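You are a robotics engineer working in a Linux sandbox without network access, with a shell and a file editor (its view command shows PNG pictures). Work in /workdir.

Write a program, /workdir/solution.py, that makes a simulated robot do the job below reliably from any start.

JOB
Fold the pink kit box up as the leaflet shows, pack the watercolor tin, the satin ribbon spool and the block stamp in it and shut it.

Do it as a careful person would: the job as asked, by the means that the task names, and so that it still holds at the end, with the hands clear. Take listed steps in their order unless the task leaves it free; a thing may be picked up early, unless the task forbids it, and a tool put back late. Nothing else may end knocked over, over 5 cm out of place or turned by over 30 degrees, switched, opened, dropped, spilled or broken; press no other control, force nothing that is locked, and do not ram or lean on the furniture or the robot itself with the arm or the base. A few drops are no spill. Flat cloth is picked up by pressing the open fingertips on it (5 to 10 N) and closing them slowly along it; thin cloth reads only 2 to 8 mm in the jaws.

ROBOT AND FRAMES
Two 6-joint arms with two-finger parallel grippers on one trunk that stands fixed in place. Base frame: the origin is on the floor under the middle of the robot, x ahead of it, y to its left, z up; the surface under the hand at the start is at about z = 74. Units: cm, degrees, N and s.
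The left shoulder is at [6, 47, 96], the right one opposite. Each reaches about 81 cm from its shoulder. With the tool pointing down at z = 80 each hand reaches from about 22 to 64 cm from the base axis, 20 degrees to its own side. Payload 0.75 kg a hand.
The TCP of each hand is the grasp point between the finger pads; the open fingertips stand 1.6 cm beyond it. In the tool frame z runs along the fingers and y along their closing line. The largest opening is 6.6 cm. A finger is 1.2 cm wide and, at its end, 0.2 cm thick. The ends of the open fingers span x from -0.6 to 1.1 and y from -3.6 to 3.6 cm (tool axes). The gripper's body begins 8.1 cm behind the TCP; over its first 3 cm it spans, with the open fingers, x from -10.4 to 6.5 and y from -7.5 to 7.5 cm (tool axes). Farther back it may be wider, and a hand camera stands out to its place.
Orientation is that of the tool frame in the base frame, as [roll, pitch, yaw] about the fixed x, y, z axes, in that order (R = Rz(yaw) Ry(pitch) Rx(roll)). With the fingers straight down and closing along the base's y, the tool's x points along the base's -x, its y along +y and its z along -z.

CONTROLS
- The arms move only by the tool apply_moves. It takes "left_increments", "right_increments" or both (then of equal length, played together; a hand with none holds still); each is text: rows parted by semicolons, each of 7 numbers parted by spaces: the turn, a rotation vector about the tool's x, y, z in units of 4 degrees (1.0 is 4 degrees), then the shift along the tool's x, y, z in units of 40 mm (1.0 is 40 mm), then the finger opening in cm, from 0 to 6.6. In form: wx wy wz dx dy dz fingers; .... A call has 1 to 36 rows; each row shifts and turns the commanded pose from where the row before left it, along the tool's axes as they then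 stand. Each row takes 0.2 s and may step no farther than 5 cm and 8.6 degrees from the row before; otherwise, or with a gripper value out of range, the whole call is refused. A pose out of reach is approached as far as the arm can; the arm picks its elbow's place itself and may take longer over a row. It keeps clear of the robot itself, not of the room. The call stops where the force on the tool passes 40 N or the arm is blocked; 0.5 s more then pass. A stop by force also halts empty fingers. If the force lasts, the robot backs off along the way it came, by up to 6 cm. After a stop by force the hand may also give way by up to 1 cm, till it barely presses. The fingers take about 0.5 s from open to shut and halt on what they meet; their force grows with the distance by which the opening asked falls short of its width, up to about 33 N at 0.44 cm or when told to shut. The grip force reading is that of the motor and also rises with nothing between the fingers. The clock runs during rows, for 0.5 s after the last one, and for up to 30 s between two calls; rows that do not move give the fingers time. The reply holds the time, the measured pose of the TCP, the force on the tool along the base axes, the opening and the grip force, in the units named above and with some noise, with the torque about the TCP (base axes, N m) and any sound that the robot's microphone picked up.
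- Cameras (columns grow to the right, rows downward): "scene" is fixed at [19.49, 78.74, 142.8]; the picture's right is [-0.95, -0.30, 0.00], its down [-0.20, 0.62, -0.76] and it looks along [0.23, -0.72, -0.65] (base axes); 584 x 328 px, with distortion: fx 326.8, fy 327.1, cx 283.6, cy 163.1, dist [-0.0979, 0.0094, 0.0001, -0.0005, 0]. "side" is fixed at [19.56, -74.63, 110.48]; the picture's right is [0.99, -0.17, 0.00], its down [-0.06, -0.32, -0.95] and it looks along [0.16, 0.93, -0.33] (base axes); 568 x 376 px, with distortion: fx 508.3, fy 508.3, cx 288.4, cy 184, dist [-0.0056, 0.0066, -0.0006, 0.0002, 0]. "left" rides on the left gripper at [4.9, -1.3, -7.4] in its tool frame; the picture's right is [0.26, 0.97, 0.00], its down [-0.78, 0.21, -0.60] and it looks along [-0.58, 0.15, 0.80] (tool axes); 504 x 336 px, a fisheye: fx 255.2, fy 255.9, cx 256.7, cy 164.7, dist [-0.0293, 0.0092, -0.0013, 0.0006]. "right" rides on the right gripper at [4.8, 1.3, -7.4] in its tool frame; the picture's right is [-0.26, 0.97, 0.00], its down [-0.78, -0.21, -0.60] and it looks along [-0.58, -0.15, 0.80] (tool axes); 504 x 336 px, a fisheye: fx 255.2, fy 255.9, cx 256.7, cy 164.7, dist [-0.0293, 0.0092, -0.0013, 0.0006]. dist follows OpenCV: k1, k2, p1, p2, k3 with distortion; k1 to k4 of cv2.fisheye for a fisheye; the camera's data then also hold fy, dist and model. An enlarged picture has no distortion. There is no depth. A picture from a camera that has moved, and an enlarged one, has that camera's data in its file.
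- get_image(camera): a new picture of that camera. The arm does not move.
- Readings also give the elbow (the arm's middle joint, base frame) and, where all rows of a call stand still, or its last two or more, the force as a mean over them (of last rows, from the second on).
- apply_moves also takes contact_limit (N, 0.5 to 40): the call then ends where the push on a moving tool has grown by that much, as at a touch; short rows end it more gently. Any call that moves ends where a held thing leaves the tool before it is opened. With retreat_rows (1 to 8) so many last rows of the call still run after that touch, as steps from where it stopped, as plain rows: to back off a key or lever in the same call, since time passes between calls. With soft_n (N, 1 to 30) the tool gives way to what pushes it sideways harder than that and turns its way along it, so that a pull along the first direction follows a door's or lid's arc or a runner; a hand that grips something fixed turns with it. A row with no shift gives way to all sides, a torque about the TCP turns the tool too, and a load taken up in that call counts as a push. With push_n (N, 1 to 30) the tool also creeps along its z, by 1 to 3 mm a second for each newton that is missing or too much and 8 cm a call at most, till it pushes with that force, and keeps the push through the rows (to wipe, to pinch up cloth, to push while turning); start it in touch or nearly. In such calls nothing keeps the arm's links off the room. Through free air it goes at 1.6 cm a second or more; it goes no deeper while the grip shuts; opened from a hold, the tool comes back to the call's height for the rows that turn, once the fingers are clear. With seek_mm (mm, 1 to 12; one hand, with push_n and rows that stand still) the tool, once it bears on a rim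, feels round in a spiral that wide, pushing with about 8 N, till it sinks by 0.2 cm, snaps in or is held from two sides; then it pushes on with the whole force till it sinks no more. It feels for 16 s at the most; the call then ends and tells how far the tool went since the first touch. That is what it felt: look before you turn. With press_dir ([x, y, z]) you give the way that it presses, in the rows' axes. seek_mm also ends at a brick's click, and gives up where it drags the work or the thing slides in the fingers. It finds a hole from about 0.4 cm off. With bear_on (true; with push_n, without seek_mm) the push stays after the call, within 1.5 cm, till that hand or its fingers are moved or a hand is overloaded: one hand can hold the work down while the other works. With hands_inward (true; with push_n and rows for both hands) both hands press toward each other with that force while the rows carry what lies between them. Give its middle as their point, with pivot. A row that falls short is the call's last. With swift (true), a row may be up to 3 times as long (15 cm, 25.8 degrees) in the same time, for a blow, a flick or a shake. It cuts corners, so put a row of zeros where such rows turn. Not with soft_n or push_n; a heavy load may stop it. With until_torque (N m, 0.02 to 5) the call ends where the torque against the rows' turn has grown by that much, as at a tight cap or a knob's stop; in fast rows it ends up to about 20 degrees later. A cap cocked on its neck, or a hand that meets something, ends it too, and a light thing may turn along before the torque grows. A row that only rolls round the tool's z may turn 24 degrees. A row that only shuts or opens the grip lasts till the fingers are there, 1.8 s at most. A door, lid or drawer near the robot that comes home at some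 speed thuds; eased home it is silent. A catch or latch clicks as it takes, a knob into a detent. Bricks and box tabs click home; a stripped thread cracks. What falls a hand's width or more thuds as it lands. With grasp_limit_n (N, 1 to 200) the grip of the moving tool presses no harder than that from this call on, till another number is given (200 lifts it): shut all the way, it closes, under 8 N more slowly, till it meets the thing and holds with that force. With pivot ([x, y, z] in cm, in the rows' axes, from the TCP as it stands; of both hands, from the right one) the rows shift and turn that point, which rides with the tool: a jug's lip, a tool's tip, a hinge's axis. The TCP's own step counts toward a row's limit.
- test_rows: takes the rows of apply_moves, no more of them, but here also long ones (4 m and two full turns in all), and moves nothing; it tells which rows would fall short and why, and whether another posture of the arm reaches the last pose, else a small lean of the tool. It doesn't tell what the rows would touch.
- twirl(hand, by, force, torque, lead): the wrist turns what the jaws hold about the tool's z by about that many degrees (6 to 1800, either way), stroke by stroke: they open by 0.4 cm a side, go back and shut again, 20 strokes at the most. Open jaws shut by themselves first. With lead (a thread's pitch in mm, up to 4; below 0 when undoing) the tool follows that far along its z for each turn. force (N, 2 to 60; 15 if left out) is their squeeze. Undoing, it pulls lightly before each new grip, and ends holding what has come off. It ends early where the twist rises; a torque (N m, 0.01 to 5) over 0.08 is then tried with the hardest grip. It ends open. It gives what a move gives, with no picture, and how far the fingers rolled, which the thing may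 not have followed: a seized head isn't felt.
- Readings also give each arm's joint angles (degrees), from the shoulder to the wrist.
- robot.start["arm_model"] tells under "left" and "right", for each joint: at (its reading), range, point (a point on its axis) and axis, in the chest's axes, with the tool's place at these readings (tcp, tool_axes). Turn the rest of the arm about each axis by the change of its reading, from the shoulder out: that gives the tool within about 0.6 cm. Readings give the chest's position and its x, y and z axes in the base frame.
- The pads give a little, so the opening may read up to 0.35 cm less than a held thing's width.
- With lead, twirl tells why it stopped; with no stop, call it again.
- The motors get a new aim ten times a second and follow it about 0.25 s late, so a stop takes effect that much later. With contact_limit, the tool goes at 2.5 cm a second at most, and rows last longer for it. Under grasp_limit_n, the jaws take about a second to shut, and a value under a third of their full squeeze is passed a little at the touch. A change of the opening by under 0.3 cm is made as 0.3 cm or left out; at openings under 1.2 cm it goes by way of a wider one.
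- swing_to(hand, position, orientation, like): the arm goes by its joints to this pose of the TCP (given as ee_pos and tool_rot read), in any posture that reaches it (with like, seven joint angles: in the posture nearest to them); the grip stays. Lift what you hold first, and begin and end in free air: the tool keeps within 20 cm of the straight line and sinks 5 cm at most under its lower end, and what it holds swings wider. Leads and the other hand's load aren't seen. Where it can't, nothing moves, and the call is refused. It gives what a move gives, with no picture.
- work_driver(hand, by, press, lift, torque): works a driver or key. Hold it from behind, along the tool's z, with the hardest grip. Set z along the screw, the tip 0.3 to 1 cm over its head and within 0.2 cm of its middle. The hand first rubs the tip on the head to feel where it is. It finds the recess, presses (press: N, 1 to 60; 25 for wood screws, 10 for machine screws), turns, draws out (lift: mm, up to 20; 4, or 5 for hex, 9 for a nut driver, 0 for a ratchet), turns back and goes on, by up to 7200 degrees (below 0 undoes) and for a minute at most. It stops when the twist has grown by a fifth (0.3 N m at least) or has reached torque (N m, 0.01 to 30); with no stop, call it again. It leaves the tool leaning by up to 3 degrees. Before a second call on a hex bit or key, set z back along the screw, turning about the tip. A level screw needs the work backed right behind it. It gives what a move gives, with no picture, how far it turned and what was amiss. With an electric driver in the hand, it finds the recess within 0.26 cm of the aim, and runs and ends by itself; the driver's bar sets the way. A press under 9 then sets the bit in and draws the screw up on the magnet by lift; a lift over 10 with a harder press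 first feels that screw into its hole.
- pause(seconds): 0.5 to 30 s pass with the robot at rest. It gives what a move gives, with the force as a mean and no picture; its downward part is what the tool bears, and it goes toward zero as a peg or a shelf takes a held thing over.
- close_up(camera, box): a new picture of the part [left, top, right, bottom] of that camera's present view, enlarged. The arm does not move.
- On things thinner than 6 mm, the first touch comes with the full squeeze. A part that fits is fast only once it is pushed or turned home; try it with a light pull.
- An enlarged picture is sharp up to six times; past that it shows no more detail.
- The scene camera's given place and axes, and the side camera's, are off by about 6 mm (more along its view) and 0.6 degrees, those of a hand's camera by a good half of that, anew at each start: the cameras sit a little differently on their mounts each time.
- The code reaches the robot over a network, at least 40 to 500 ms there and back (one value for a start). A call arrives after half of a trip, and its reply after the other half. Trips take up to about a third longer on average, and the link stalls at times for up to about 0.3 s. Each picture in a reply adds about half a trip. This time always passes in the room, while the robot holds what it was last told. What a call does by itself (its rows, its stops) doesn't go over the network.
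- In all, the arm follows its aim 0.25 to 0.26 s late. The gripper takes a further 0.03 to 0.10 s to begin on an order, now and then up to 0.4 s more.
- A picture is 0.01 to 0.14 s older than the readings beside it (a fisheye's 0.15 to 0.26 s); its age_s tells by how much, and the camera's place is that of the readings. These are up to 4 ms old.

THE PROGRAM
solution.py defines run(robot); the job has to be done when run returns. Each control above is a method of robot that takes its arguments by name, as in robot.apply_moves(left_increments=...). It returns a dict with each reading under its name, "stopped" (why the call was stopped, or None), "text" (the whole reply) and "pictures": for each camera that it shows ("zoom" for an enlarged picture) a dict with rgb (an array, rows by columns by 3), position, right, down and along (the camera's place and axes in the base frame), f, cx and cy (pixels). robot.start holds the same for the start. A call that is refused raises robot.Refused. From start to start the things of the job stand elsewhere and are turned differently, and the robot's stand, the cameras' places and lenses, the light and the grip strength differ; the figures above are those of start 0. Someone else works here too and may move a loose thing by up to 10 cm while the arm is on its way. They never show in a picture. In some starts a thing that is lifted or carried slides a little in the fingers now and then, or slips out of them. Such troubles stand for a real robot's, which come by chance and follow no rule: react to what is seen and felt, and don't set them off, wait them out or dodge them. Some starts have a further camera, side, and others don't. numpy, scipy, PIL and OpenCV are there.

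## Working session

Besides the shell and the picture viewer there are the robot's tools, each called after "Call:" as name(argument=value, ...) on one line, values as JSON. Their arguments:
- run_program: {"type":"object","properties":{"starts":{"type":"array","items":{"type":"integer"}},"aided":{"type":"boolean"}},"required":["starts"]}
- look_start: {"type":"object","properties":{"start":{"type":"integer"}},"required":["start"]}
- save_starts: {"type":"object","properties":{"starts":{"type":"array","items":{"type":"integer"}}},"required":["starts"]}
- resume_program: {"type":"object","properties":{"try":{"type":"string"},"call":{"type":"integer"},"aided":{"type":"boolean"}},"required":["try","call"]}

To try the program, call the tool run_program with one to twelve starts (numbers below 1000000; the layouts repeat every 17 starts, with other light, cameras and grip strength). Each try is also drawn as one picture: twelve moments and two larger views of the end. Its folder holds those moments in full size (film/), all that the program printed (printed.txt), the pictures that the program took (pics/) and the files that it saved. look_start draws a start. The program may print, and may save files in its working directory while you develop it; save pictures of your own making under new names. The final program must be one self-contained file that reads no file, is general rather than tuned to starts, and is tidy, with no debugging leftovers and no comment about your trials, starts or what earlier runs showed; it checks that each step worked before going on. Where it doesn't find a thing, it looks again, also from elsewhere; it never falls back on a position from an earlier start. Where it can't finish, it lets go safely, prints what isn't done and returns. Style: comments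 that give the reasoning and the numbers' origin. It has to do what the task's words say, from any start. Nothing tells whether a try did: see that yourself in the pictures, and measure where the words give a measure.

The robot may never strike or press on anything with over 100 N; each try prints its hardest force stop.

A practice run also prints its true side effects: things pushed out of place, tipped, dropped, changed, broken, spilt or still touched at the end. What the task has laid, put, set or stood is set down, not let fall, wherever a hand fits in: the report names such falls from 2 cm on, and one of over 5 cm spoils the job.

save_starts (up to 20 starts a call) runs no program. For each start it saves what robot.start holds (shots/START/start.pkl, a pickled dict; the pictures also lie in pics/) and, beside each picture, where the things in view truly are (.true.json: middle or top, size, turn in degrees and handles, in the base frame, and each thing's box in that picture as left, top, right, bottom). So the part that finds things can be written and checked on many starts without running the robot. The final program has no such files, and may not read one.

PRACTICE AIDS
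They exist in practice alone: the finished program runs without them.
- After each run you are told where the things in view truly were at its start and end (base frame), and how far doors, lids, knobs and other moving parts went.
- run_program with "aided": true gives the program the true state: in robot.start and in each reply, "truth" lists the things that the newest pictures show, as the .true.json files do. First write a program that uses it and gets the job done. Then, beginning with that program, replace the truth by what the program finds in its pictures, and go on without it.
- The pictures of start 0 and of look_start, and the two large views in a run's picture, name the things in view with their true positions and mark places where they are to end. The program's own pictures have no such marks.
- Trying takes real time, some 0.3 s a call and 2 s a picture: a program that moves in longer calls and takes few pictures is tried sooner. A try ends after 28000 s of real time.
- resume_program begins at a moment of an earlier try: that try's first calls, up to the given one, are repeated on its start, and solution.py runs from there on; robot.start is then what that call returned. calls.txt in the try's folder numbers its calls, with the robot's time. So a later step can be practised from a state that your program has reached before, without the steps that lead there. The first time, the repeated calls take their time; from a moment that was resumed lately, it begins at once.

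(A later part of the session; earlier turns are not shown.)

```bash
cd /workdir; cat src/a_base.py src/b_model.py src/c_arm.py
```

```text
import copy
import re
from collections import Counter

import numpy as np
import cv2
from scipy.spatial.transform import Rotation
from scipy.optimize import least_squares
from scipy.ndimage import map_coordinates


# ---------------------------------------------------------------- geometry (cm, degrees)

def vec(*x):
    return np.array(x, float)


def unit(v):
    v = np.asarray(v, float)
    return v / max(np.linalg.norm(v), 1e-12)


def rot(axis, deg):
    return cv2.Rodrigues(unit(axis) * np.radians(deg))[0]


def rotvec(R):
    return np.degrees(Rotation.from_matrix(R).as_rotvec())


def from_rotvec(w):
    return cv2.Rodrigues(np.radians(np.asarray(w, float)))[0]


def frame(R=None, p=(0, 0, 0)):
    T = np.eye(4)
    if R is not None:
        T[:3, :3] = R
    T[:3, 3] = p
    return T


def inv(T):
    return frame(T[:3, :3].T, -T[:3, :3].T @ T[:3, 3])


def apply(T, pts):
    return np.asarray(pts, float) @ T[:3, :3].T + T[:3, 3]


def turn_about(point, axis, deg):
    R = rot(axis, deg)
    return frame(R, np.asarray(point, float) - R @ point)


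def twist(x):
    """Frame from a shift (x[:3]) and a rotation vector (x[3:6])."""
    return frame(from_rotvec(x[3:6]), x[:3])


def untwist(T):
    return np.r_[T[:3, 3], rotvec(T[:3, :3])]


def blend(A, B, s):
    w = rotvec(A[:3, :3].T @ B[:3, :3])
    return frame(A[:3, :3] @ from_rotvec(w * s), A[:3, 3] + s * (B[:3, 3] - A[:3, 3]))


def gap_between(A, B):
    """Distance and angle between two poses."""
    return np.linalg.norm(A[:3, 3] - B[:3, 3]), np.linalg.norm(rotvec(A[:3, :3].T @ B[:3, :3]))


def shifted(T, d):
    return frame(T[:3, :3], T[:3, 3] + d)


def flat_pose(x, y, z, yaw):
    return frame(rot(Z, yaw), (x, y, z))


def yaw_of(T):
    return np.degrees(np.arctan2(T[1, 0], T[0, 0]))


def wrap(deg, period=360.0):
    return (deg + period / 2) % period - period / 2


X, Y, Z = np.eye(3)


# ---------------------------------------------------------------- cameras

class Picture:
    """A picture with its lens; pose takes camera axes (right, down, along) to the base frame."""

    def __init__(self, data):
        self.rgb = np.asarray(data["rgb"])
        self.h, self.w = self.rgb.shape[:2]
        u, _, vt = np.linalg.svd(np.array([data["right"], data["down"], data["along"]], float).T)
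        self.pose = frame(u @ vt, data["position"])
        self.f = vec(data["f"], data.get("fy", data["f"]))
        self.c = vec(data["cx"], data["cy"])
        self.fisheye = data.get("model") == "fisheye"
        self.dist = np.array(data["dist"], float) if data.get("dist") is not None else None

    def project(self, pts, pose=None):
        """Pixels of points; those behind the lens or past its valid field land far outside."""
        P = apply(inv(self.pose if pose is None else pose), pts)
        rho = np.maximum(np.hypot(P[..., 0], P[..., 1]), 1e-9)
        theta = np.arctan2(rho, P[..., 2])
        if self.fisheye:
            k, t2 = self.dist, theta ** 2
            xy = P[..., :2] * (theta * (1 + t2 * (k[0] + t2 * (k[1] + t2 * (k[2] + t2 * k[3])))) / rho)[..., None]
        else:
            xy = P[..., :2] / np.maximum(P[..., 2:], 1e-3)
            if self.dist is not None:
                xy = self._distort(np.clip(xy, -1.6, 1.6))
        return np.where((theta < 1.4)[..., None], xy * self.f + self.c, -1e4)

    def _distort(self, xy):
        k1, k2, p1, p2, k3 = self.dist
        x, y = xy[..., 0], xy[..., 1]
        r2 = x * x + y * y
        g = 1 + r2 * (k1 + r2 * (k2 + r2 * k3))
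        return np.stack([x * g + 2 * p1 * x * y + p2 * (r2 + 2 * x * x),
                         y * g + p1 * (r2 + 2 * y * y) + 2 * p2 * x * y], -1)

    def rays(self, px, pose=None):
        xy = (np.asarray(px, float) - self.c) / self.f
        if self.fisheye:
            rho = np.maximum(np.hypot(xy[..., 0], xy[..., 1]), 1e-9)
            k, theta = self.dist, rho.copy()
            for _ in range(8):
                t2 = theta ** 2
                theta = rho / (1 + t2 * (k[0] + t2 * (k[1] + t2 * (k[2] + t2 * k[3]))))
            d = np.concatenate([xy * (np.sin(theta) / rho)[..., None], np.cos(theta)[..., None]], -1)
        else:
            und = xy.copy()
            if self.dist is not None:
                for _ in range(12):
                    und += xy - self._distort(und)
            d = np.concatenate([und, np.ones_like(und[..., :1])], -1)
            d /= np.linalg.norm(d, axis=-1, keepdims=True)
        return d @ (self.pose if pose is None else pose)[:3, :3].T

    def inside(self, px, margin=2):
        return ((px[..., 0] >= margin) & (px[..., 0] <= self.w - 1 - margin) &
                (px[..., 1] >= margin) & (px[..., 1] <= self.h - 1 - margin))


# ---------------------------------------------------------------- arm kinematics

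class Chain:
    """The six working joints of an arm (the model's third joint is fixed), in the base frame."""
    USED = [0, 1, 3, 4, 5, 6]

    def __init__(self, start, side):
        m = start["arm_model"][side]
        chest = frame(np.array(start["chest axes"], float).T, start["chest position"])
        self.q0 = np.array(m["at"], float)[self.USED]
        self.lo, self.hi = np.array(m["range"], float)[self.USED].T
        self.points = apply(chest, np.array(m["point"], float)[self.USED])
        self.axes = np.array([unit(chest[:3, :3] @ m["axis"][i]) for i in self.USED])
        u, _, vt = np.linalg.svd(np.array(m["tool_axes"], float).T)
        self.tool0 = chest @ frame(u @ vt, m["tcp"])

    def links(self, q):
        """Tool pose, and each joint's point and axis."""
        T, points, axes = np.eye(4), [], []
        for p, a, d in zip(self.points, self.axes, np.asarray(q) - self.q0):
            points.append(apply(T, p))
            axes.append(T[:3, :3] @ a)
            T = T @ turn_about(p, a, d)
        return T @ self.tool0, np.array(points), np.array(axes)

    def fk(self, q):
        return self.links(q)[0]

    def jacobian(self, q):
        """Tool pose and its change (cm, degrees; base axes) for a degree of each joint."""
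        T, points, axes = self.links(q)
        return T, np.vstack([np.radians(np.cross(axes, T[:3, 3] - points)).T, axes.T])

    def ik(self, goal, q, steps=30):
        """Joints nearest to q that reach goal, and the remaining miss (cm; a degree counts 0.2)."""
        q = np.array(q, float)
        weight = vec(1, 1, 1, 0.2, 0.2, 0.2)
        for _ in range(steps):
            T, J = self.jacobian(q)
            e = weight * np.r_[goal[:3, 3] - T[:3, 3], rotvec(goal[:3, :3] @ T[:3, :3].T)]
            if np.linalg.norm(e) < 2e-3:
                break
            J = J * weight[:, None]
            dq = np.linalg.solve(J.T @ J + 1e-5 * np.eye(6), J.T @ e)
            q = np.clip(q + dq / max(1.0, np.abs(dq).max() / 20), self.lo, self.hi)
        return q, np.linalg.norm(e)


# ---------------------------------------------------------------- the kit box
# Box frame: origin in the middle of the floor panel, in the board's middle plane; x (u) across
# the blank, y (v) toward the lid, z up. Sizes are those of the die-cut, measured on the flat blank.

HALF = 0.14                    # half the board's thickness
SIDE_U, WALL_V, EAR_V, HEIGHT = 8.65, 7.65, 7.33, 6.3
LID_U, LID_LEN, ROLL = 8.22, 14.3, 0.67


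class Panel:
    """Outline in the flat blank, starting with the two ends of the hinge; cut lists the free edges."""

    def __init__(self, parent, hinge, axis, outline, creases=()):
        self.parent, self.hinge, self.axis = parent, vec(*hinge, 0), np.asarray(axis, float)
        self.outline = np.array(outline, float)
        self.cut = [i for i in range(1, len(outline)) if i not in creases]


def make_panels():
    def mirrored(half):
        return [(-half[0][0], half[0][1])] + half + [(-u, v) for u, v in half[:0:-1]]

    top = WALL_V + HEIGHT
    p = {"floor": Panel(None, (0, 0), Z, mirrored([(SIDE_U, -WALL_V), (SIDE_U, WALL_V)]), (1, 2, 3))}
    for s, n in ((-1, "L"), (1, "R")):
        p["side" + n] = Panel("floor", (s * SIDE_U, 0), -s * Y, [
            (s * SIDE_U, -EAR_V), (s * SIDE_U, EAR_V), (s * 14.88, EAR_V), (s * 14.88, -EAR_V)], (1, 3))
        for e, m in ((-1, "front"), (1, "back")):
            p[m + "ear" + n] = Panel("side" + n, (s * 11.8, e * EAR_V), e * X, [(s * u, e * v) for u, v in [
                (8.92, EAR_V), (14.72, EAR_V), (14.72, 11.3), (13.72, 13.22), (8.92, 13.22)]])
    p["front"] = Panel("floor", (0, -WALL_V), -X, mirrored([(8.72, -WALL_V), (8.72, -top)]), (2,))
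    p["rim"] = Panel("front", (0, -top), -X, mirrored([(8.35, -top), (8.35, -top - ROLL)]), (2,))
    p["inner"] = Panel("rim", (0, -top - ROLL), -X, mirrored([
        (8.35, -top - ROLL), (8.1, -20.6), (6.5, -20.6), (6.3, -20.87), (3.2, -20.87), (3.0, -20.6)]))
    p["back"] = Panel("floor", (0, WALL_V), X, mirrored([(8.62, WALL_V), (8.62, top)]), (2,))
    p["lid"] = Panel("back", (0, top), X, mirrored([(LID_U, top), (LID_U, top + LID_LEN)]), (1, 2, 3))
    for s, n in ((-1, "L"), (1, "R")):
        p["wing" + n] = Panel("lid", (s * LID_U, 21), -s * Y, [(s * u, v) for u, v in [
            (LID_U, 14.63), (LID_U, 27.55), (13.65, 25.5), (13.65, 20.7), (12.6, 18.8), (11.4, 17.0),
            (10.25, 15.6), (9.1, 14.8)]])
    p["flap"] = Panel("lid", (0, top + LID_LEN), X, mirrored([(7.7, top + LID_LEN), (6.57, 33.7)]))
    return p


PANELS = make_panels()
HINGES = [n for n in PANELS if n != "floor"]


def panel_frames(angles):
    """For each panel the frame that takes flat-blank points to the box frame."""
    frames = {"floor": np.eye(4)}
    for n in HINGES:
        p = PANELS[n]
        frames[n] = frames[p.parent] @ turn_about(p.hinge, p.axis, angles[n])
    return frames


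def in_polygon(poly, pts):
    x, y = pts[:, 0, None], pts[:, 1, None]
    a, b = poly, np.roll(poly, -1, 0)
    crossing = (a[:, 1] > y) != (b[:, 1] > y)
    at = a[:, 0] + (y - a[:, 1]) * (b[:, 0] - a[:, 0]) / np.where(b[:, 1] == a[:, 1], 1e-9, b[:, 1] - a[:, 1])
    return (crossing & (x < at)).sum(1) % 2 == 1


def first_panel(frames, origin, dirs):
    """Distance along each ray (box frame) to the first panel; infinite where it meets none."""
    best = np.full(len(dirs), np.inf)
    for n, p in PANELS.items():
        back = inv(frames[n])
        o, d = apply(back, origin), dirs @ back[:3, :3].T
        t = (np.sign(o[2]) * HALF - o[2]) / np.where(np.abs(d[:, 2]) < 1e-6, 1e-6, d[:, 2])
        hit = (t > 0) & (t < best) & in_polygon(p.outline, o[:2] + d[:, :2] * t[:, None])
        best[hit] = t[hit]
    return best


def edge_samples(spacing=0.5):
    """Points along all edges: panel index, flat position, outward normal, and face (a cut edge
    has an entry for each of its two faces, -1 and 1; a crease has one, 0)."""
    out = []
    for i, p in enumerate(PANELS.values()):
        poly = p.outline
        turn = np.sign(np.sum(poly[:, 0] * np.roll(poly[:, 1], -1) - poly[:, 1] * np.roll(poly[:, 0], -1)))
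        for k in range(len(poly)):
            a, b = poly[k], poly[(k + 1) % len(poly)]
            count = int(np.linalg.norm(b - a) / spacing)
            t = unit(b - a)
            out += [(i, *(a + (b - a) * (j + 0.5) / count), 0, turn * t[1], -turn * t[0], 0, face)
                    for j in range(count) for face in ((-1, 1) if k in p.cut else (0,))]
    a = np.array(out, float)
    return a[:, 0].astype(int), a[:, 1:4], a[:, 4:7], a[:, 7]


EDGE_PANEL, EDGE_POINT, EDGE_NORMAL, EDGE_FACE = edge_samples()


def place(frames, panel, pts):
    """Flat-blank points of the given panels in the box frame."""
    T = np.array([frames[n] for n in PANELS])[panel]
    return np.einsum("nij,nj->ni", T[:, :3, :3], pts) + T[:, :3, 3]


# ---------------------------------------------------------------- one arm: where it is, how to aim it

DOWN = np.diag([-1.0, 1.0, -1.0])      # fingers down, closing along the base's y
TIP = vec(0.33, 0, 1.6)                # middle of the fingers' end edge, in the tool frame
WRIST = vec(0, 0, -20)                 # where the last three joints meet, in the tool frame
ARM_LENGTH = 58.0                      # shoulder to wrist, with the elbow still a little bent
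OPEN = 6.6
STIFFNESS = vec(0.85, 4.0, 4.0, 1.3, 0.7, 0.18)      # N m for a degree that a joint trails its command


class Trouble(Exception):
    """The job cannot go on."""


class Slipped(Trouble):
    """A carried thing has left the fingers."""


def gravity_torque(tool, points, axes):
    """N m on each joint, from rough link masses (kg); the filters scale it to the real arm."""
    masses = [(1, 0.8, 0.3 * points[1] + 0.7 * points[2]), (2, 0.32, (points[2] + points[3]) / 2),
              (3, 0.41, (points[3] + points[4]) / 2), (4, 0.12, (points[4] + points[5]) / 2),
              (5, 0.6, apply(tool, (-1.5, 0, -11)))]
    lever = np.zeros((6, 3))
    for link, m, p in masses:
        lever[:link + 1] += m * (p - points[:link + 1])
    return -0.0981 * (axes[:, 0] * lever[:, 1] - axes[:, 1] * lever[:, 0])


def lean_and_twist(R):
    """An orientation as a lean of the fingers from straight down (rotation vector) after a twist."""
    axis = np.cross(-Z, R[:, 2])
    lean = unit(axis) * np.degrees(np.arctan2(np.linalg.norm(axis), -R[2, 2]))
    return np.r_[lean, yaw_of(from_rotvec(-lean) @ R @ DOWN.T)]


def carried(r):
    """Takes a shift and turn about a point to the shift and turn of the point r away from it."""
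    K = np.eye(6)
    K[:3, 3:] = np.radians(np.cross(np.eye(3), r)).T
    return K


def nudged(T, e):
    """T shifted by e[:3] and turned by e[3:] about its own origin, in base axes."""
    return frame(from_rotvec(e[3:6]) @ T[:3, :3], T[:3, 3] + e[:3])


class Arm:
    """Two linear models stand between a wish and a command, both learnt while working.

    The true hand differs from its reading by offsets of the tool, the foot and the joints and by
    flex under weight (`offsets`, kept by the Tracker). The reading trails the command by each
    joint's friction, by sag and by what is unknown of the first command (`lag`, kept here).
    """
    OFFSET_SD = np.r_[0.4, 0.4, 0.4, 0.7, 0.7, 3.0, 0.4, 0.4, 0.4, 0.4, 0.4, 0.4,
                      0.8, 0.8, 0.8, 2.0, 2.0, 0.1, 0.2, 0.8, 0.8, 0.5]

    def __init__(self, start, side):
        self.side, self.chain = side, Chain(start, side)
        self.offsets = np.zeros(len(self.OFFSET_SD))
        self.mount = np.eye(4)          # error of the camera's seat, in the tool frame
        self.q = self.chain.q0
        self.update(start)
        self.gap = OPEN
        self.friction = np.zeros(6)     # the side of its dead band that each joint is on, -1 to 1
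        # Dead bands (degrees), first command's error, sag (degrees per N m), local bias.
        self.lag = np.r_[0.07, 0.9, 0.5, 0.28, 0.27, 0.24, 0, 0, 0.8, 0, 0, 0, 0.16, 0.08, 0.8, 0.8, 0, np.zeros(6)]
        self.lag_cov = np.diag(np.r_[0.04, 0.15, 0.15, 0.08, 0.08, 0.06, 0.2, 0.2, 0.4, 0.8, 0.8, 0.3,
                                     0.05, 0.1, 0.6, 0.6, 1.0, [0.1] * 6] ** 2)
        self.cmd, self.q_cmd, self.q_wish = self.read.copy(), self.q.copy(), self.q.copy()
        self.anchor = self.read[:3, 3].copy()
        self.wish = self.true()
        self.touching = False
        self.load = np.zeros(6)         # what the tool is asked to exert: N and N cm about the TCP
        self.lead = np.zeros(6)         # the joints' lead that exerts it

    def update(self, reply):
        s = self.side
        self.read = frame(Rotation.from_euler("xyz", reply[s + "_tool_rot"], degrees=True).as_matrix(),
                          reply[s + "_ee_pos"])
        self.q = self.chain.ik(self.read, np.array(reply[s + "_joint angles"])[Chain.USED], 3)[0]
        self.opening = reply[s + "_finger_gap"]
        self.force = np.array(reply[s + "_force"], float)

    def offset_basis(self, q):
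        T, J = self.chain.jacobian(q)
        g = gravity_torque(*self.chain.links(q))
        return np.hstack([np.kron(np.eye(2), T[:3, :3]), carried(T[:3, 3] - self.chain.points[1]),
                          J[:, :5], (J * g)[:, 1:]])

    def true(self):
        """Where the tool truly is."""
        return nudged(self.read, self.offset_basis(self.q) @ self.offsets)

    def solve(self, pose, q):
        """Joint readings at which the tool truly has this pose, and the miss."""
        for _ in range(2):
            e = self.offset_basis(q) @ self.offsets
            q, miss = self.chain.ik(frame(from_rotvec(-e[3:]) @ pose[:3, :3], pose[:3, 3] - e[:3]), q)
        return q, miss

    def way_to(self, point):
        """The level direction from the shoulder to a point, and how far that is."""
        away = (point - self.chain.points[1]) * (1, 1, 0)
        return unit(away), np.linalg.norm(away)

    def in_reach(self, pose):
        """The pose, drawn level toward the shoulder as far as it is beyond the arm's length."""
        wrist = apply(pose, WRIST)
        way, far = self.way_to(wrist)
        most = np.sqrt(max(ARM_LENGTH ** 2 - (wrist[2] - self.chain.points[1, 2]) ** 2, 0))
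        return shifted(pose, min(most - far, 0) * way)

    def strain(self, pose):
        """A cost for the posture at this pose: stretched, near a joint's end, or with the wrist
        straight, where it would spin. Infinite where the pose is out of easy reach."""
        away = apply(pose, WRIST) - self.chain.points[1]
        spin, azimuth = lean_and_twist(pose[:3, :3])[3], np.degrees(np.arctan2(away[1], away[0]))
        if np.linalg.norm(away) > ARM_LENGTH or abs(spin) > 140:
            return np.inf
        s = self.chain.axes[0, 2]
        q, miss = self.chain.ik(pose, (s * azimuth, 30, 80, 0, 60, np.clip(s * (azimuth - spin), -170, 170)), 12)
        if miss > 0.1 or not (q[1] < 68 and 12 < q[4] < 115 and abs(q[3]) < 85 and abs(q[5]) < 160):
            return np.inf
        return max(45 - q[2], 0) / 10 + max(35 - q[4], 0) / 10 + abs(q[5]) / 90

    def lag_basis(self, q, friction):
        T, J = self.chain.jacobian(q)
        g = gravity_torque(*self.chain.links(q))
        soft_inverse = np.linalg.solve(J.T @ J + 2e-3 * np.eye(6), J.T)
        return np.hstack([-np.diag(friction), soft_inverse @ carried(T[:3, 3] - self.anchor),
                          np.diag(g)[:, 1:], np.eye(6)])

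    def row(self, pose, gap, load):
        """The row that brings the tool truly to pose; commands lead by the lag and by the load."""
        q, miss = self.solve(pose, self.q_wish)
        if miss > 0.3:
            raise Trouble("the %s hand cannot reach %s" % (self.side, np.round(pose[:3, 3], 1)))
        step = q - self.q_wish
        lead = self.chain.jacobian(q)[1].T @ (load * vec(1, 1, 1, *[np.pi / 180] * 3)) * 0.573 / STIFFNESS
        self.friction = np.clip(self.friction + (step + 0.2 * (lead - self.lead)) / 0.12, -1, 1)
        self.load, self.lead = load, lead
        self.lag_cov[17:, 17:] += np.eye(6) * 0.0012 * np.abs(step).max()
        self.q_cmd = q + lead - self.lag_basis(q, self.friction) @ self.lag
        new = self.chain.fk(self.q_cmd)
        x = untwist(inv(self.cmd) @ new)
        x /= max(1.0, np.linalg.norm(x[:3]) / 4.9, np.linalg.norm(x[3:]) / 8.5)
        self.cmd, self.q_wish, self.wish, self.gap = self.cmd @ twist(x), q, pose, gap
        return " ".join("%.5f" % v for v in (*x[3:] / 4, *x[:3] / 4, gap))

    def learn_lag(self):
        """After a move through free air, the lag that was left tells the model's terms."""
        H = self.lag_basis(self.q, self.friction)
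        noise = np.diag(0.07 ** 2 + ((1 - np.abs(self.friction)) * self.lag[:6]) ** 2)
        K = self.lag_cov @ H.T @ np.linalg.inv(H @ self.lag_cov @ H.T + noise)
        self.lag = self.lag + K @ (self.q - self.q_cmd - H @ self.lag)
        self.lag_cov = self.lag_cov - K @ H @ self.lag_cov

    def restart(self, at):
        """A stop makes the pose that was measured then the new command."""
        self.cmd, self.anchor = at.copy(), at[:3, 3].copy()
        self.lag[6:12] = self.lag_cov[6:12, :] = self.lag_cov[:, 6:12] = 0
        self.lag_cov[6:12, 6:12] = np.diag([0.3, 0.3, 0.5, 1, 1, 1])

    def give_up(self):
        """The wish becomes the pose where the tool is, with no load."""
        self.q_cmd, self.q_wish, self.wish = self.q.copy(), self.q.copy(), self.true()
        self.load, self.lead = np.zeros(6), np.zeros(6)
```

```bash
cd /workdir; cat src/e_bot.py src/e_see.py
```

```text
# ---------------------------------------------------------------- moving

class Path:
    """Rows for one hand, 0.2 s apart: true poses, openings, and the load that the tool exerts."""

    def __init__(self, arm):
        self.arm, self.rows = arm, []
        self.pose, self.gap, self.load = arm.wish, arm.gap, arm.load

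    def to(self, pose, speed=14.0, spin=35.0, push=None, at=TIP, gap=None, rows=1):
        """The tool's point `at` goes straight (cm/s, degrees/s), and ends pushing with `push` (N)."""
        a, b = (np.r_[apply(T, at), lean_and_twist(T[:3, :3])] for T in (self.pose, pose))
        n = max(int(max(np.linalg.norm((b - a)[:3]) / speed, np.linalg.norm((b - a)[3:]) / spin) / 0.2) + 1, rows)
        load = np.zeros(6) if push is None else np.r_[push, np.cross(pose[:3, :3] @ at, push)]
        gap = self.gap if gap is None else gap
        for s in np.arange(1, n + 1) / n:
            x = a + s * (b - a)         # never through a twist of 180 degrees, where the wrist ends
            T = frame(from_rotvec(x[3:6]) @ rot(Z, x[6]) @ DOWN, x[:3]) @ frame(p=-at)
            self.rows.append((T, self.gap + s * (gap - self.gap), self.load + s * (load - self.load)))
        self.pose, self.gap, self.load = pose, gap, load
        return self

    def through(self, poses, speed=4.0, spin=30.0):
        for pose in poses:
            self.to(pose, speed, spin)
        return self

    def over(self, pose, height, gap=None):
        """Up to that height of the fingertips, across, and down to pose."""
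        def raised(T):
            return self.arm.in_reach(shifted(T, max(TABLE_Z + height - apply(T, TIP)[2], 0) * Z))
        return self.to(raised(self.pose)).to(raised(pose), gap=gap).to(pose, 10)

    def by(self, shift, speed=10.0):
        return self.to(shifted(self.pose, shift), speed)

    def grip(self, gap, rows=0):
        self.gap = gap
        return self.wait(rows)

    def wait(self, rows):
        self.rows += [(self.pose, self.gap, self.load)] * rows
        return self


def tool(point, z, y, finger=0.0):
    """Tool pose with the fingers along z, closing as nearly along y as can be, and their end at point.
    finger is the place along the closing line of the fingertip that is meant (0: their middle)."""
    z = unit(z)
    y = unit(y - z * np.dot(y, z))
    R = np.column_stack([np.cross(y, z), y, z])
    return frame(R, point - R @ (TIP + finger * Y))


def hand(point, z, y, finger=0.0):
    """As tool(), but where the 0.96 cm long end edge slants, its lower corner has the point's height."""
    T = tool(point, z, y, finger)
    return shifted(T, 0.48 * abs(T[2, 0]) * Z)


def leaning(deg, toward):
    """The fingers' direction when the hand leans from the upright toward that level direction."""
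    return -np.cos(np.radians(deg)) * Z - np.sin(np.radians(deg)) * unit(toward)


def cis(deg):
    return np.cos(np.radians(deg)), np.sin(np.radians(deg))


class Bot:
    def __init__(self, robot):
        self.robot = robot
        self.arms = {side: Arm(robot.start, side) for side in ("left", "right")}
        self.left, self.right = self.arms["left"], self.arms["right"]
        self.track = Tracker(self.arms)
        self.heard = ""
        self.first = {name: View(data, name, self.arms.get(name)) for name, data in robot.start["pictures"].items()}

    def call(self, name, **arguments):
        reply = getattr(self.robot, name)(**arguments)
        self.heard += "".join(re.findall("heard:.*", reply["text"]))
        if "left_ee_pos" in reply:
            for arm in self.arms.values():
                arm.update(reply)
        return reply

    def play(self, *paths, free=True, carrying=False, **options):
        """Runs the paths together. free: the hands end in free air, so that their lag can be learnt."""
        count = max(len(p.rows) for p in paths)
        for p in paths:
            p.wait(count - len(p.rows))
            if not p.arm.touching:
                p.arm.q_wish = p.arm.q
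        done, playing = 0, list(paths)
        while done < count:
            part = range(done, done + -(-(count - done) // -(-(count - done) // 36)))
            before = {arm: arm.read for arm in self.arms.values()}
            plans = [copy.copy(p.arm) for p in playing]     # a row out of reach must leave the arms as they are
            rows = {a.side + "_increments": ";".join(a.row(*p.rows[i]) for i in part) for a, p in zip(plans, playing)}
            for a, p in zip(plans, playing):
                vars(p.arm).update(vars(a))
            reply = self.call("apply_moves", **rows, **options)
            short = re.search(".*out of reach.*", reply["text"])
            done, why = part.stop, short.group() if short else reply["stopped"]
            if not why:
                continue
            idle = [arm for arm in before if all(p.arm is not arm for p in paths)]
            for arm in before:
                arm.restart(before[arm] if arm in idle else arm.read)
            row = re.search(r"row (\d+)", why)
            lost = row and "left the tool" in why
            if carrying or not lost:        # card that gives way in the fingers ends a call too
                for p in paths:
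                    p.arm.give_up()
                raise (Slipped if lost else Trouble)("a move was stopped: " + why)
            done = min(part.start + int(row.group(1)), count - 2)
            playing = list(paths) + [Path(arm).wait(count) for arm in idle]
        for p in paths:
            p.arm.touching = not free
            if free:
                p.arm.learn_lag()
        return reply

    def settle(self, arm, pose=None, within=0.08, tries=4):
        """Small moves through free air until the fingertips are where they are wished."""
        pose = arm.wish if pose is None else pose
        for _ in range(tries):
            if np.linalg.norm(apply(arm.true(), TIP) - apply(pose, TIP)) < within:
                break
            self.play(Path(arm).to(pose).wait(1))

    def picture(self, name):
        return View(self.call("get_image", camera=name)["pictures"][name], name, self.arms.get(name))

    def zoom(self, name, points):
        """An enlarged picture of a fixed camera that holds these points."""
        full = self.first[name]
        px = full.project(points)
        lo = np.clip(px.min(0) - 4, 0, (full.w - 20, full.h - 20))
        box = [float(v) for v in (*lo, *np.clip(px.max(0) + 4, lo + 19, (full.w, full.h)))]
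        return View(self.call("close_up", camera=name, box=box)["pictures"]["zoom"], name)


# ---------------------------------------------------------------- looking

SURE = 0.66         # a thing's print scores over 0.7 from close by; wood, box and leaflet under 0.6
MAP_LO, MAP_HI = (15, -60), (85, 40)


def footprint(name, pose):
    """Points round a thing's foot."""
    ring = np.array([(*cis(a), 0) for a in range(0, 360, 15)])
    if name != SPOOL:
        ring /= np.abs(ring).max(1, keepdims=True)
    return apply(pose, ring * SIZE[name] / 2)


def distance_to(name, pose, points):
    """The level distance of each point from a thing."""
    half = vec(*SIZE[name][:2]) / 2
    r = half[0] if name == SPOOL else 0
    return np.linalg.norm(np.maximum(np.abs(apply(inv(pose), points)[..., :2]) - half + r, 0), axis=-1) - r


class Watcher(Bot):
    def __init__(self, robot):
        super().__init__(robot)
        self.fixed = [name for name in self.first if name not in self.arms]
        self.things = {}
        self.table = np.zeros(np.subtract(MAP_HI, MAP_LO)[::-1])      # votes for table top, a cm a cell

    def adopt(self, track):
        self.track = track
        for side, arm in self.arms.items():
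            arm.offsets = track.x[track.at[side]].copy()

    def find_box(self, views, near=None):
        """The best fit that starts from where any one view shows the box's outline."""
        fits = [self.track.fitted(views)] if near else []
        for pose, score in (self.track.search(view, near) for view in views):
            if score > 0.35 and all(gap_between(pose, f.box)[0] > 1.5 for f in fits):
                guess = self.track.copy()
                guess.place_box(pose, 1.5, 3)
                fits.append(guess.fitted(views))
        return max(fits, key=Tracker.score, default=self.track)

    def see(self, *arms, **doubts):
        """Measures box and folds with the fixed cameras and these hands'. doubts names folds that
        may not have come out as expected, each with the range in which it may be."""
        around = np.vstack([self.track.corners() + d for d in (3 * X, -3 * X, 3 * Y, -3 * Y, 4 * Z)])
        views = [self.zoom(name, around) for name in self.fixed] + [self.picture(arm.side) for arm in arms]
        self.track.loosen()
        best = self.track.fitted(views)
        if best.share() < 0.7:
            views += [self.picture(name) for name in self.fixed]
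            best = self.find_box(views, near=40)
        prior = self.track.copy()
        for name, (lo, hi) in doubts.items():
            for angle in np.arange(lo, hi + 1, 14):
                guess = prior.copy()
                guess.place_box(best.box, 0.8, 2.5)
                guess.expect_fold(name, angle, 6)
                guess = guess.fitted(views)
                if guess.score() > best.score() + 4:
                    best = guess
            prior.expect_fold(name, best.angles[name], 5)
        self.seen(views, best)
        if best.share() < 0.5:
            raise Trouble("the box cannot be made out")
        self.adopt(best)
        return views

    def box_distance(self, point):
        """How far a point is beside or before the tray."""
        u, v, _ = apply(inv(self.track.box), point)
        return np.hypot(max(abs(u) - SIDE_U, 0), max(-WALL_V - v, 0))

    def walled_in(self, point):
        return self.track.angles["front"] > 45 and self.box_distance(point) == 0

    def look_at(self, arm, point, height=9.0, swing=0.0):
        """Brings a hand's camera to look at a point from the shoulder's side, or swing degrees round."""
        way, _ = arm.way_to(point)
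        sight = rot(Z, swing) @ way
        for short in (1 if self.walled_in(point) else 7, 14, 21, 28):
            poses = [hand(point + height * Z - short * sight - height * np.tan(np.radians(lean)) * way,
                          leaning(lean, -way), np.cross(Z, sight)) for lean in (0, 10, 20, 30)]
            pose = min(poses, key=arm.strain)
            if arm.strain(pose) < np.inf and pose[0, 3] > 26:      # the arms' platform ends at x = 17
                self.play(Path(arm).over(pose, height + 2, gap=OPEN).wait(1))
                return True
        return False

    def rest(self, *arms):
        """Hands go up to their own sides, where their cameras still see the box."""
        paths = []
        for arm in arms:
            s = 1 if arm is self.left else -1
            pose = hand(vec(33, 3 + 26 * s, TABLE_Z + 19), leaning(10, s * Y), vec(s, 0.5, 0))
            if gap_between(arm.wish, pose)[0] > 1:
                paths.append(Path(arm).over(pose, 19, gap=OPEN).wait(1))
        if paths:
            self.play(*paths)

    def withdraw(self):
        """Both hands let go of what they touch, back away along their fingers and go to rest."""
        for arm in sorted(self.arms.values(), key=lambda arm: np.linalg.norm(arm.load)):     # the holding one last
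            arm.give_up()
            p = Path(arm).grip(min(arm.opening + 1.5, OPEN), 3)
            try:
                self.play(p.to(arm.in_reach(p.pose @ frame(p=-7 * Z)), 6), grasp_limit_n=200)
            except Trouble as why:
                print("Backing away:", why)
        for arm in sorted(self.arms.values(), key=lambda arm: -arm.wish[2, 3]):
            try:
                self.rest(arm)
            except Trouble:
                self.swing_home(arm)

    def swing_home(self, arm):
        """Where no straight way leads out of a posture, the arm goes back to its first one."""
        start = self.robot.start
        self.call("swing_to", hand=arm.side, position=start[arm.side + "_ee_pos"],
                  orientation=start[arm.side + "_tool_rot"], like=start[arm.side + "_joint angles"])
        arm.restart(arm.read)
        arm.give_up()

    def nearer(self, point):
        """The hand that is to deal with a point; the other one makes room. A raised lid bars the left one."""
        arm = self.right if self.right.way_to(point)[1] < 74 or self.track.angles["back"] > 15 else self.left
        self.rest(self.left if arm is self.right else self.right)
        return arm

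    def map_table(self, view):
        votes = np.where(view.wood | (view.tint > PINK), 1, -1) * ~view.robot
        votes, seen = view.plan(votes.astype(np.float32), self.track.camera(view)[0], frame(p=TABLE_Z * Z), MAP_LO, MAP_HI, 1)
        self.table += votes * seen

    def on_table(self, points):
        return np.mean(sample(self.table, points[:, :2] - MAP_LO) > 0) > 0.9

    def candidates(self, name, views, foot, radius):
        """Where the views may show a thing, best first, but not on another: (score, pose)."""
        found = [m for view in views for m in find_thing(name, view, self.track.camera(view)[0], foot, radius)]
        others = [(n, T) for n, T in self.things.items() if n != name]
        found = [m for m in found if min(arm.way_to(m[1][:3, 3])[1] for arm in self.arms.values()) < 78]
        return sorted((m for m in found if all(distance_to(n, T, m[1][:3, 3]) > 0.3 for n, T in others)), key=lambda m: -m[0])

    def spot(self, name, arm, foot):
        """Takes a thing's pose from a hand's picture, if that shows it near foot."""
        found = self.candidates(name, [self.picture(arm.side)], foot, 12)
        self.spotted(name, found)
        known = found and name in self.things and gap_between(found[0][1], self.things[name])[0] < 1.5
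        if not found or found[0][0] < SURE - 0.1 * known:
            return False
        self.things[name] = found[0][1]
        return True

    def confirm(self, name, foot):
        """Looks at a place from close by, and anew if the thing shows beside it."""
        for _ in range(3):
            arm = self.nearer(foot)
            if not (self.look_at(arm, foot) and self.spot(name, arm, foot)):
                break
            foot, before = self.things[name][:3, 3], foot
            if np.linalg.norm(foot - before) < 4:
                return True
        self.things.pop(name, None)
        return False

    def survey(self, names):
        """Finds things anew: from high up and with the fixed cameras, then each from close by."""
        middle = vec(48, -12, TABLE_Z)
        area = middle + np.array([(x, y, 0) for x in (-24, 24) for y in (-28, 28)])
        for swing in (0, -35, 35):
            self.rest(self.left)
            views = []
            for x, y in ((42, -8), (60, -4), (60, -26), (42, -28)):
                if self.look_at(self.right, vec(x, y, TABLE_Z), 19, swing):
                    views.append(self.picture("right"))
                    self.map_table(views[-1])
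            views += [self.zoom(name, area) for name in self.fixed] + [self.picture("left")]
            for name in [n for n in SIZE if n in names and n not in self.things]:
                tried = []
                for score, pose in self.candidates(name, views, middle, 34):
                    if len(tried) < 4 and score > SURE - 0.1 and all(gap_between(pose, T)[0] > 6 for T in tried):
                        tried.append(pose)
                        if self.confirm(name, pose[:3, 3]):
                            break
            if all(name in self.things for name in names):
                return
        raise Trouble("the %s is not to be found" % " and the ".join(n for n in names if n not in self.things))

    def locate(self, name):
        if not (name in self.things and self.confirm(name, self.things[name][:3, 3])):
            self.survey([name])

    def seen(self, views, best):
        pass

    def spotted(self, name, found):
        pass
```

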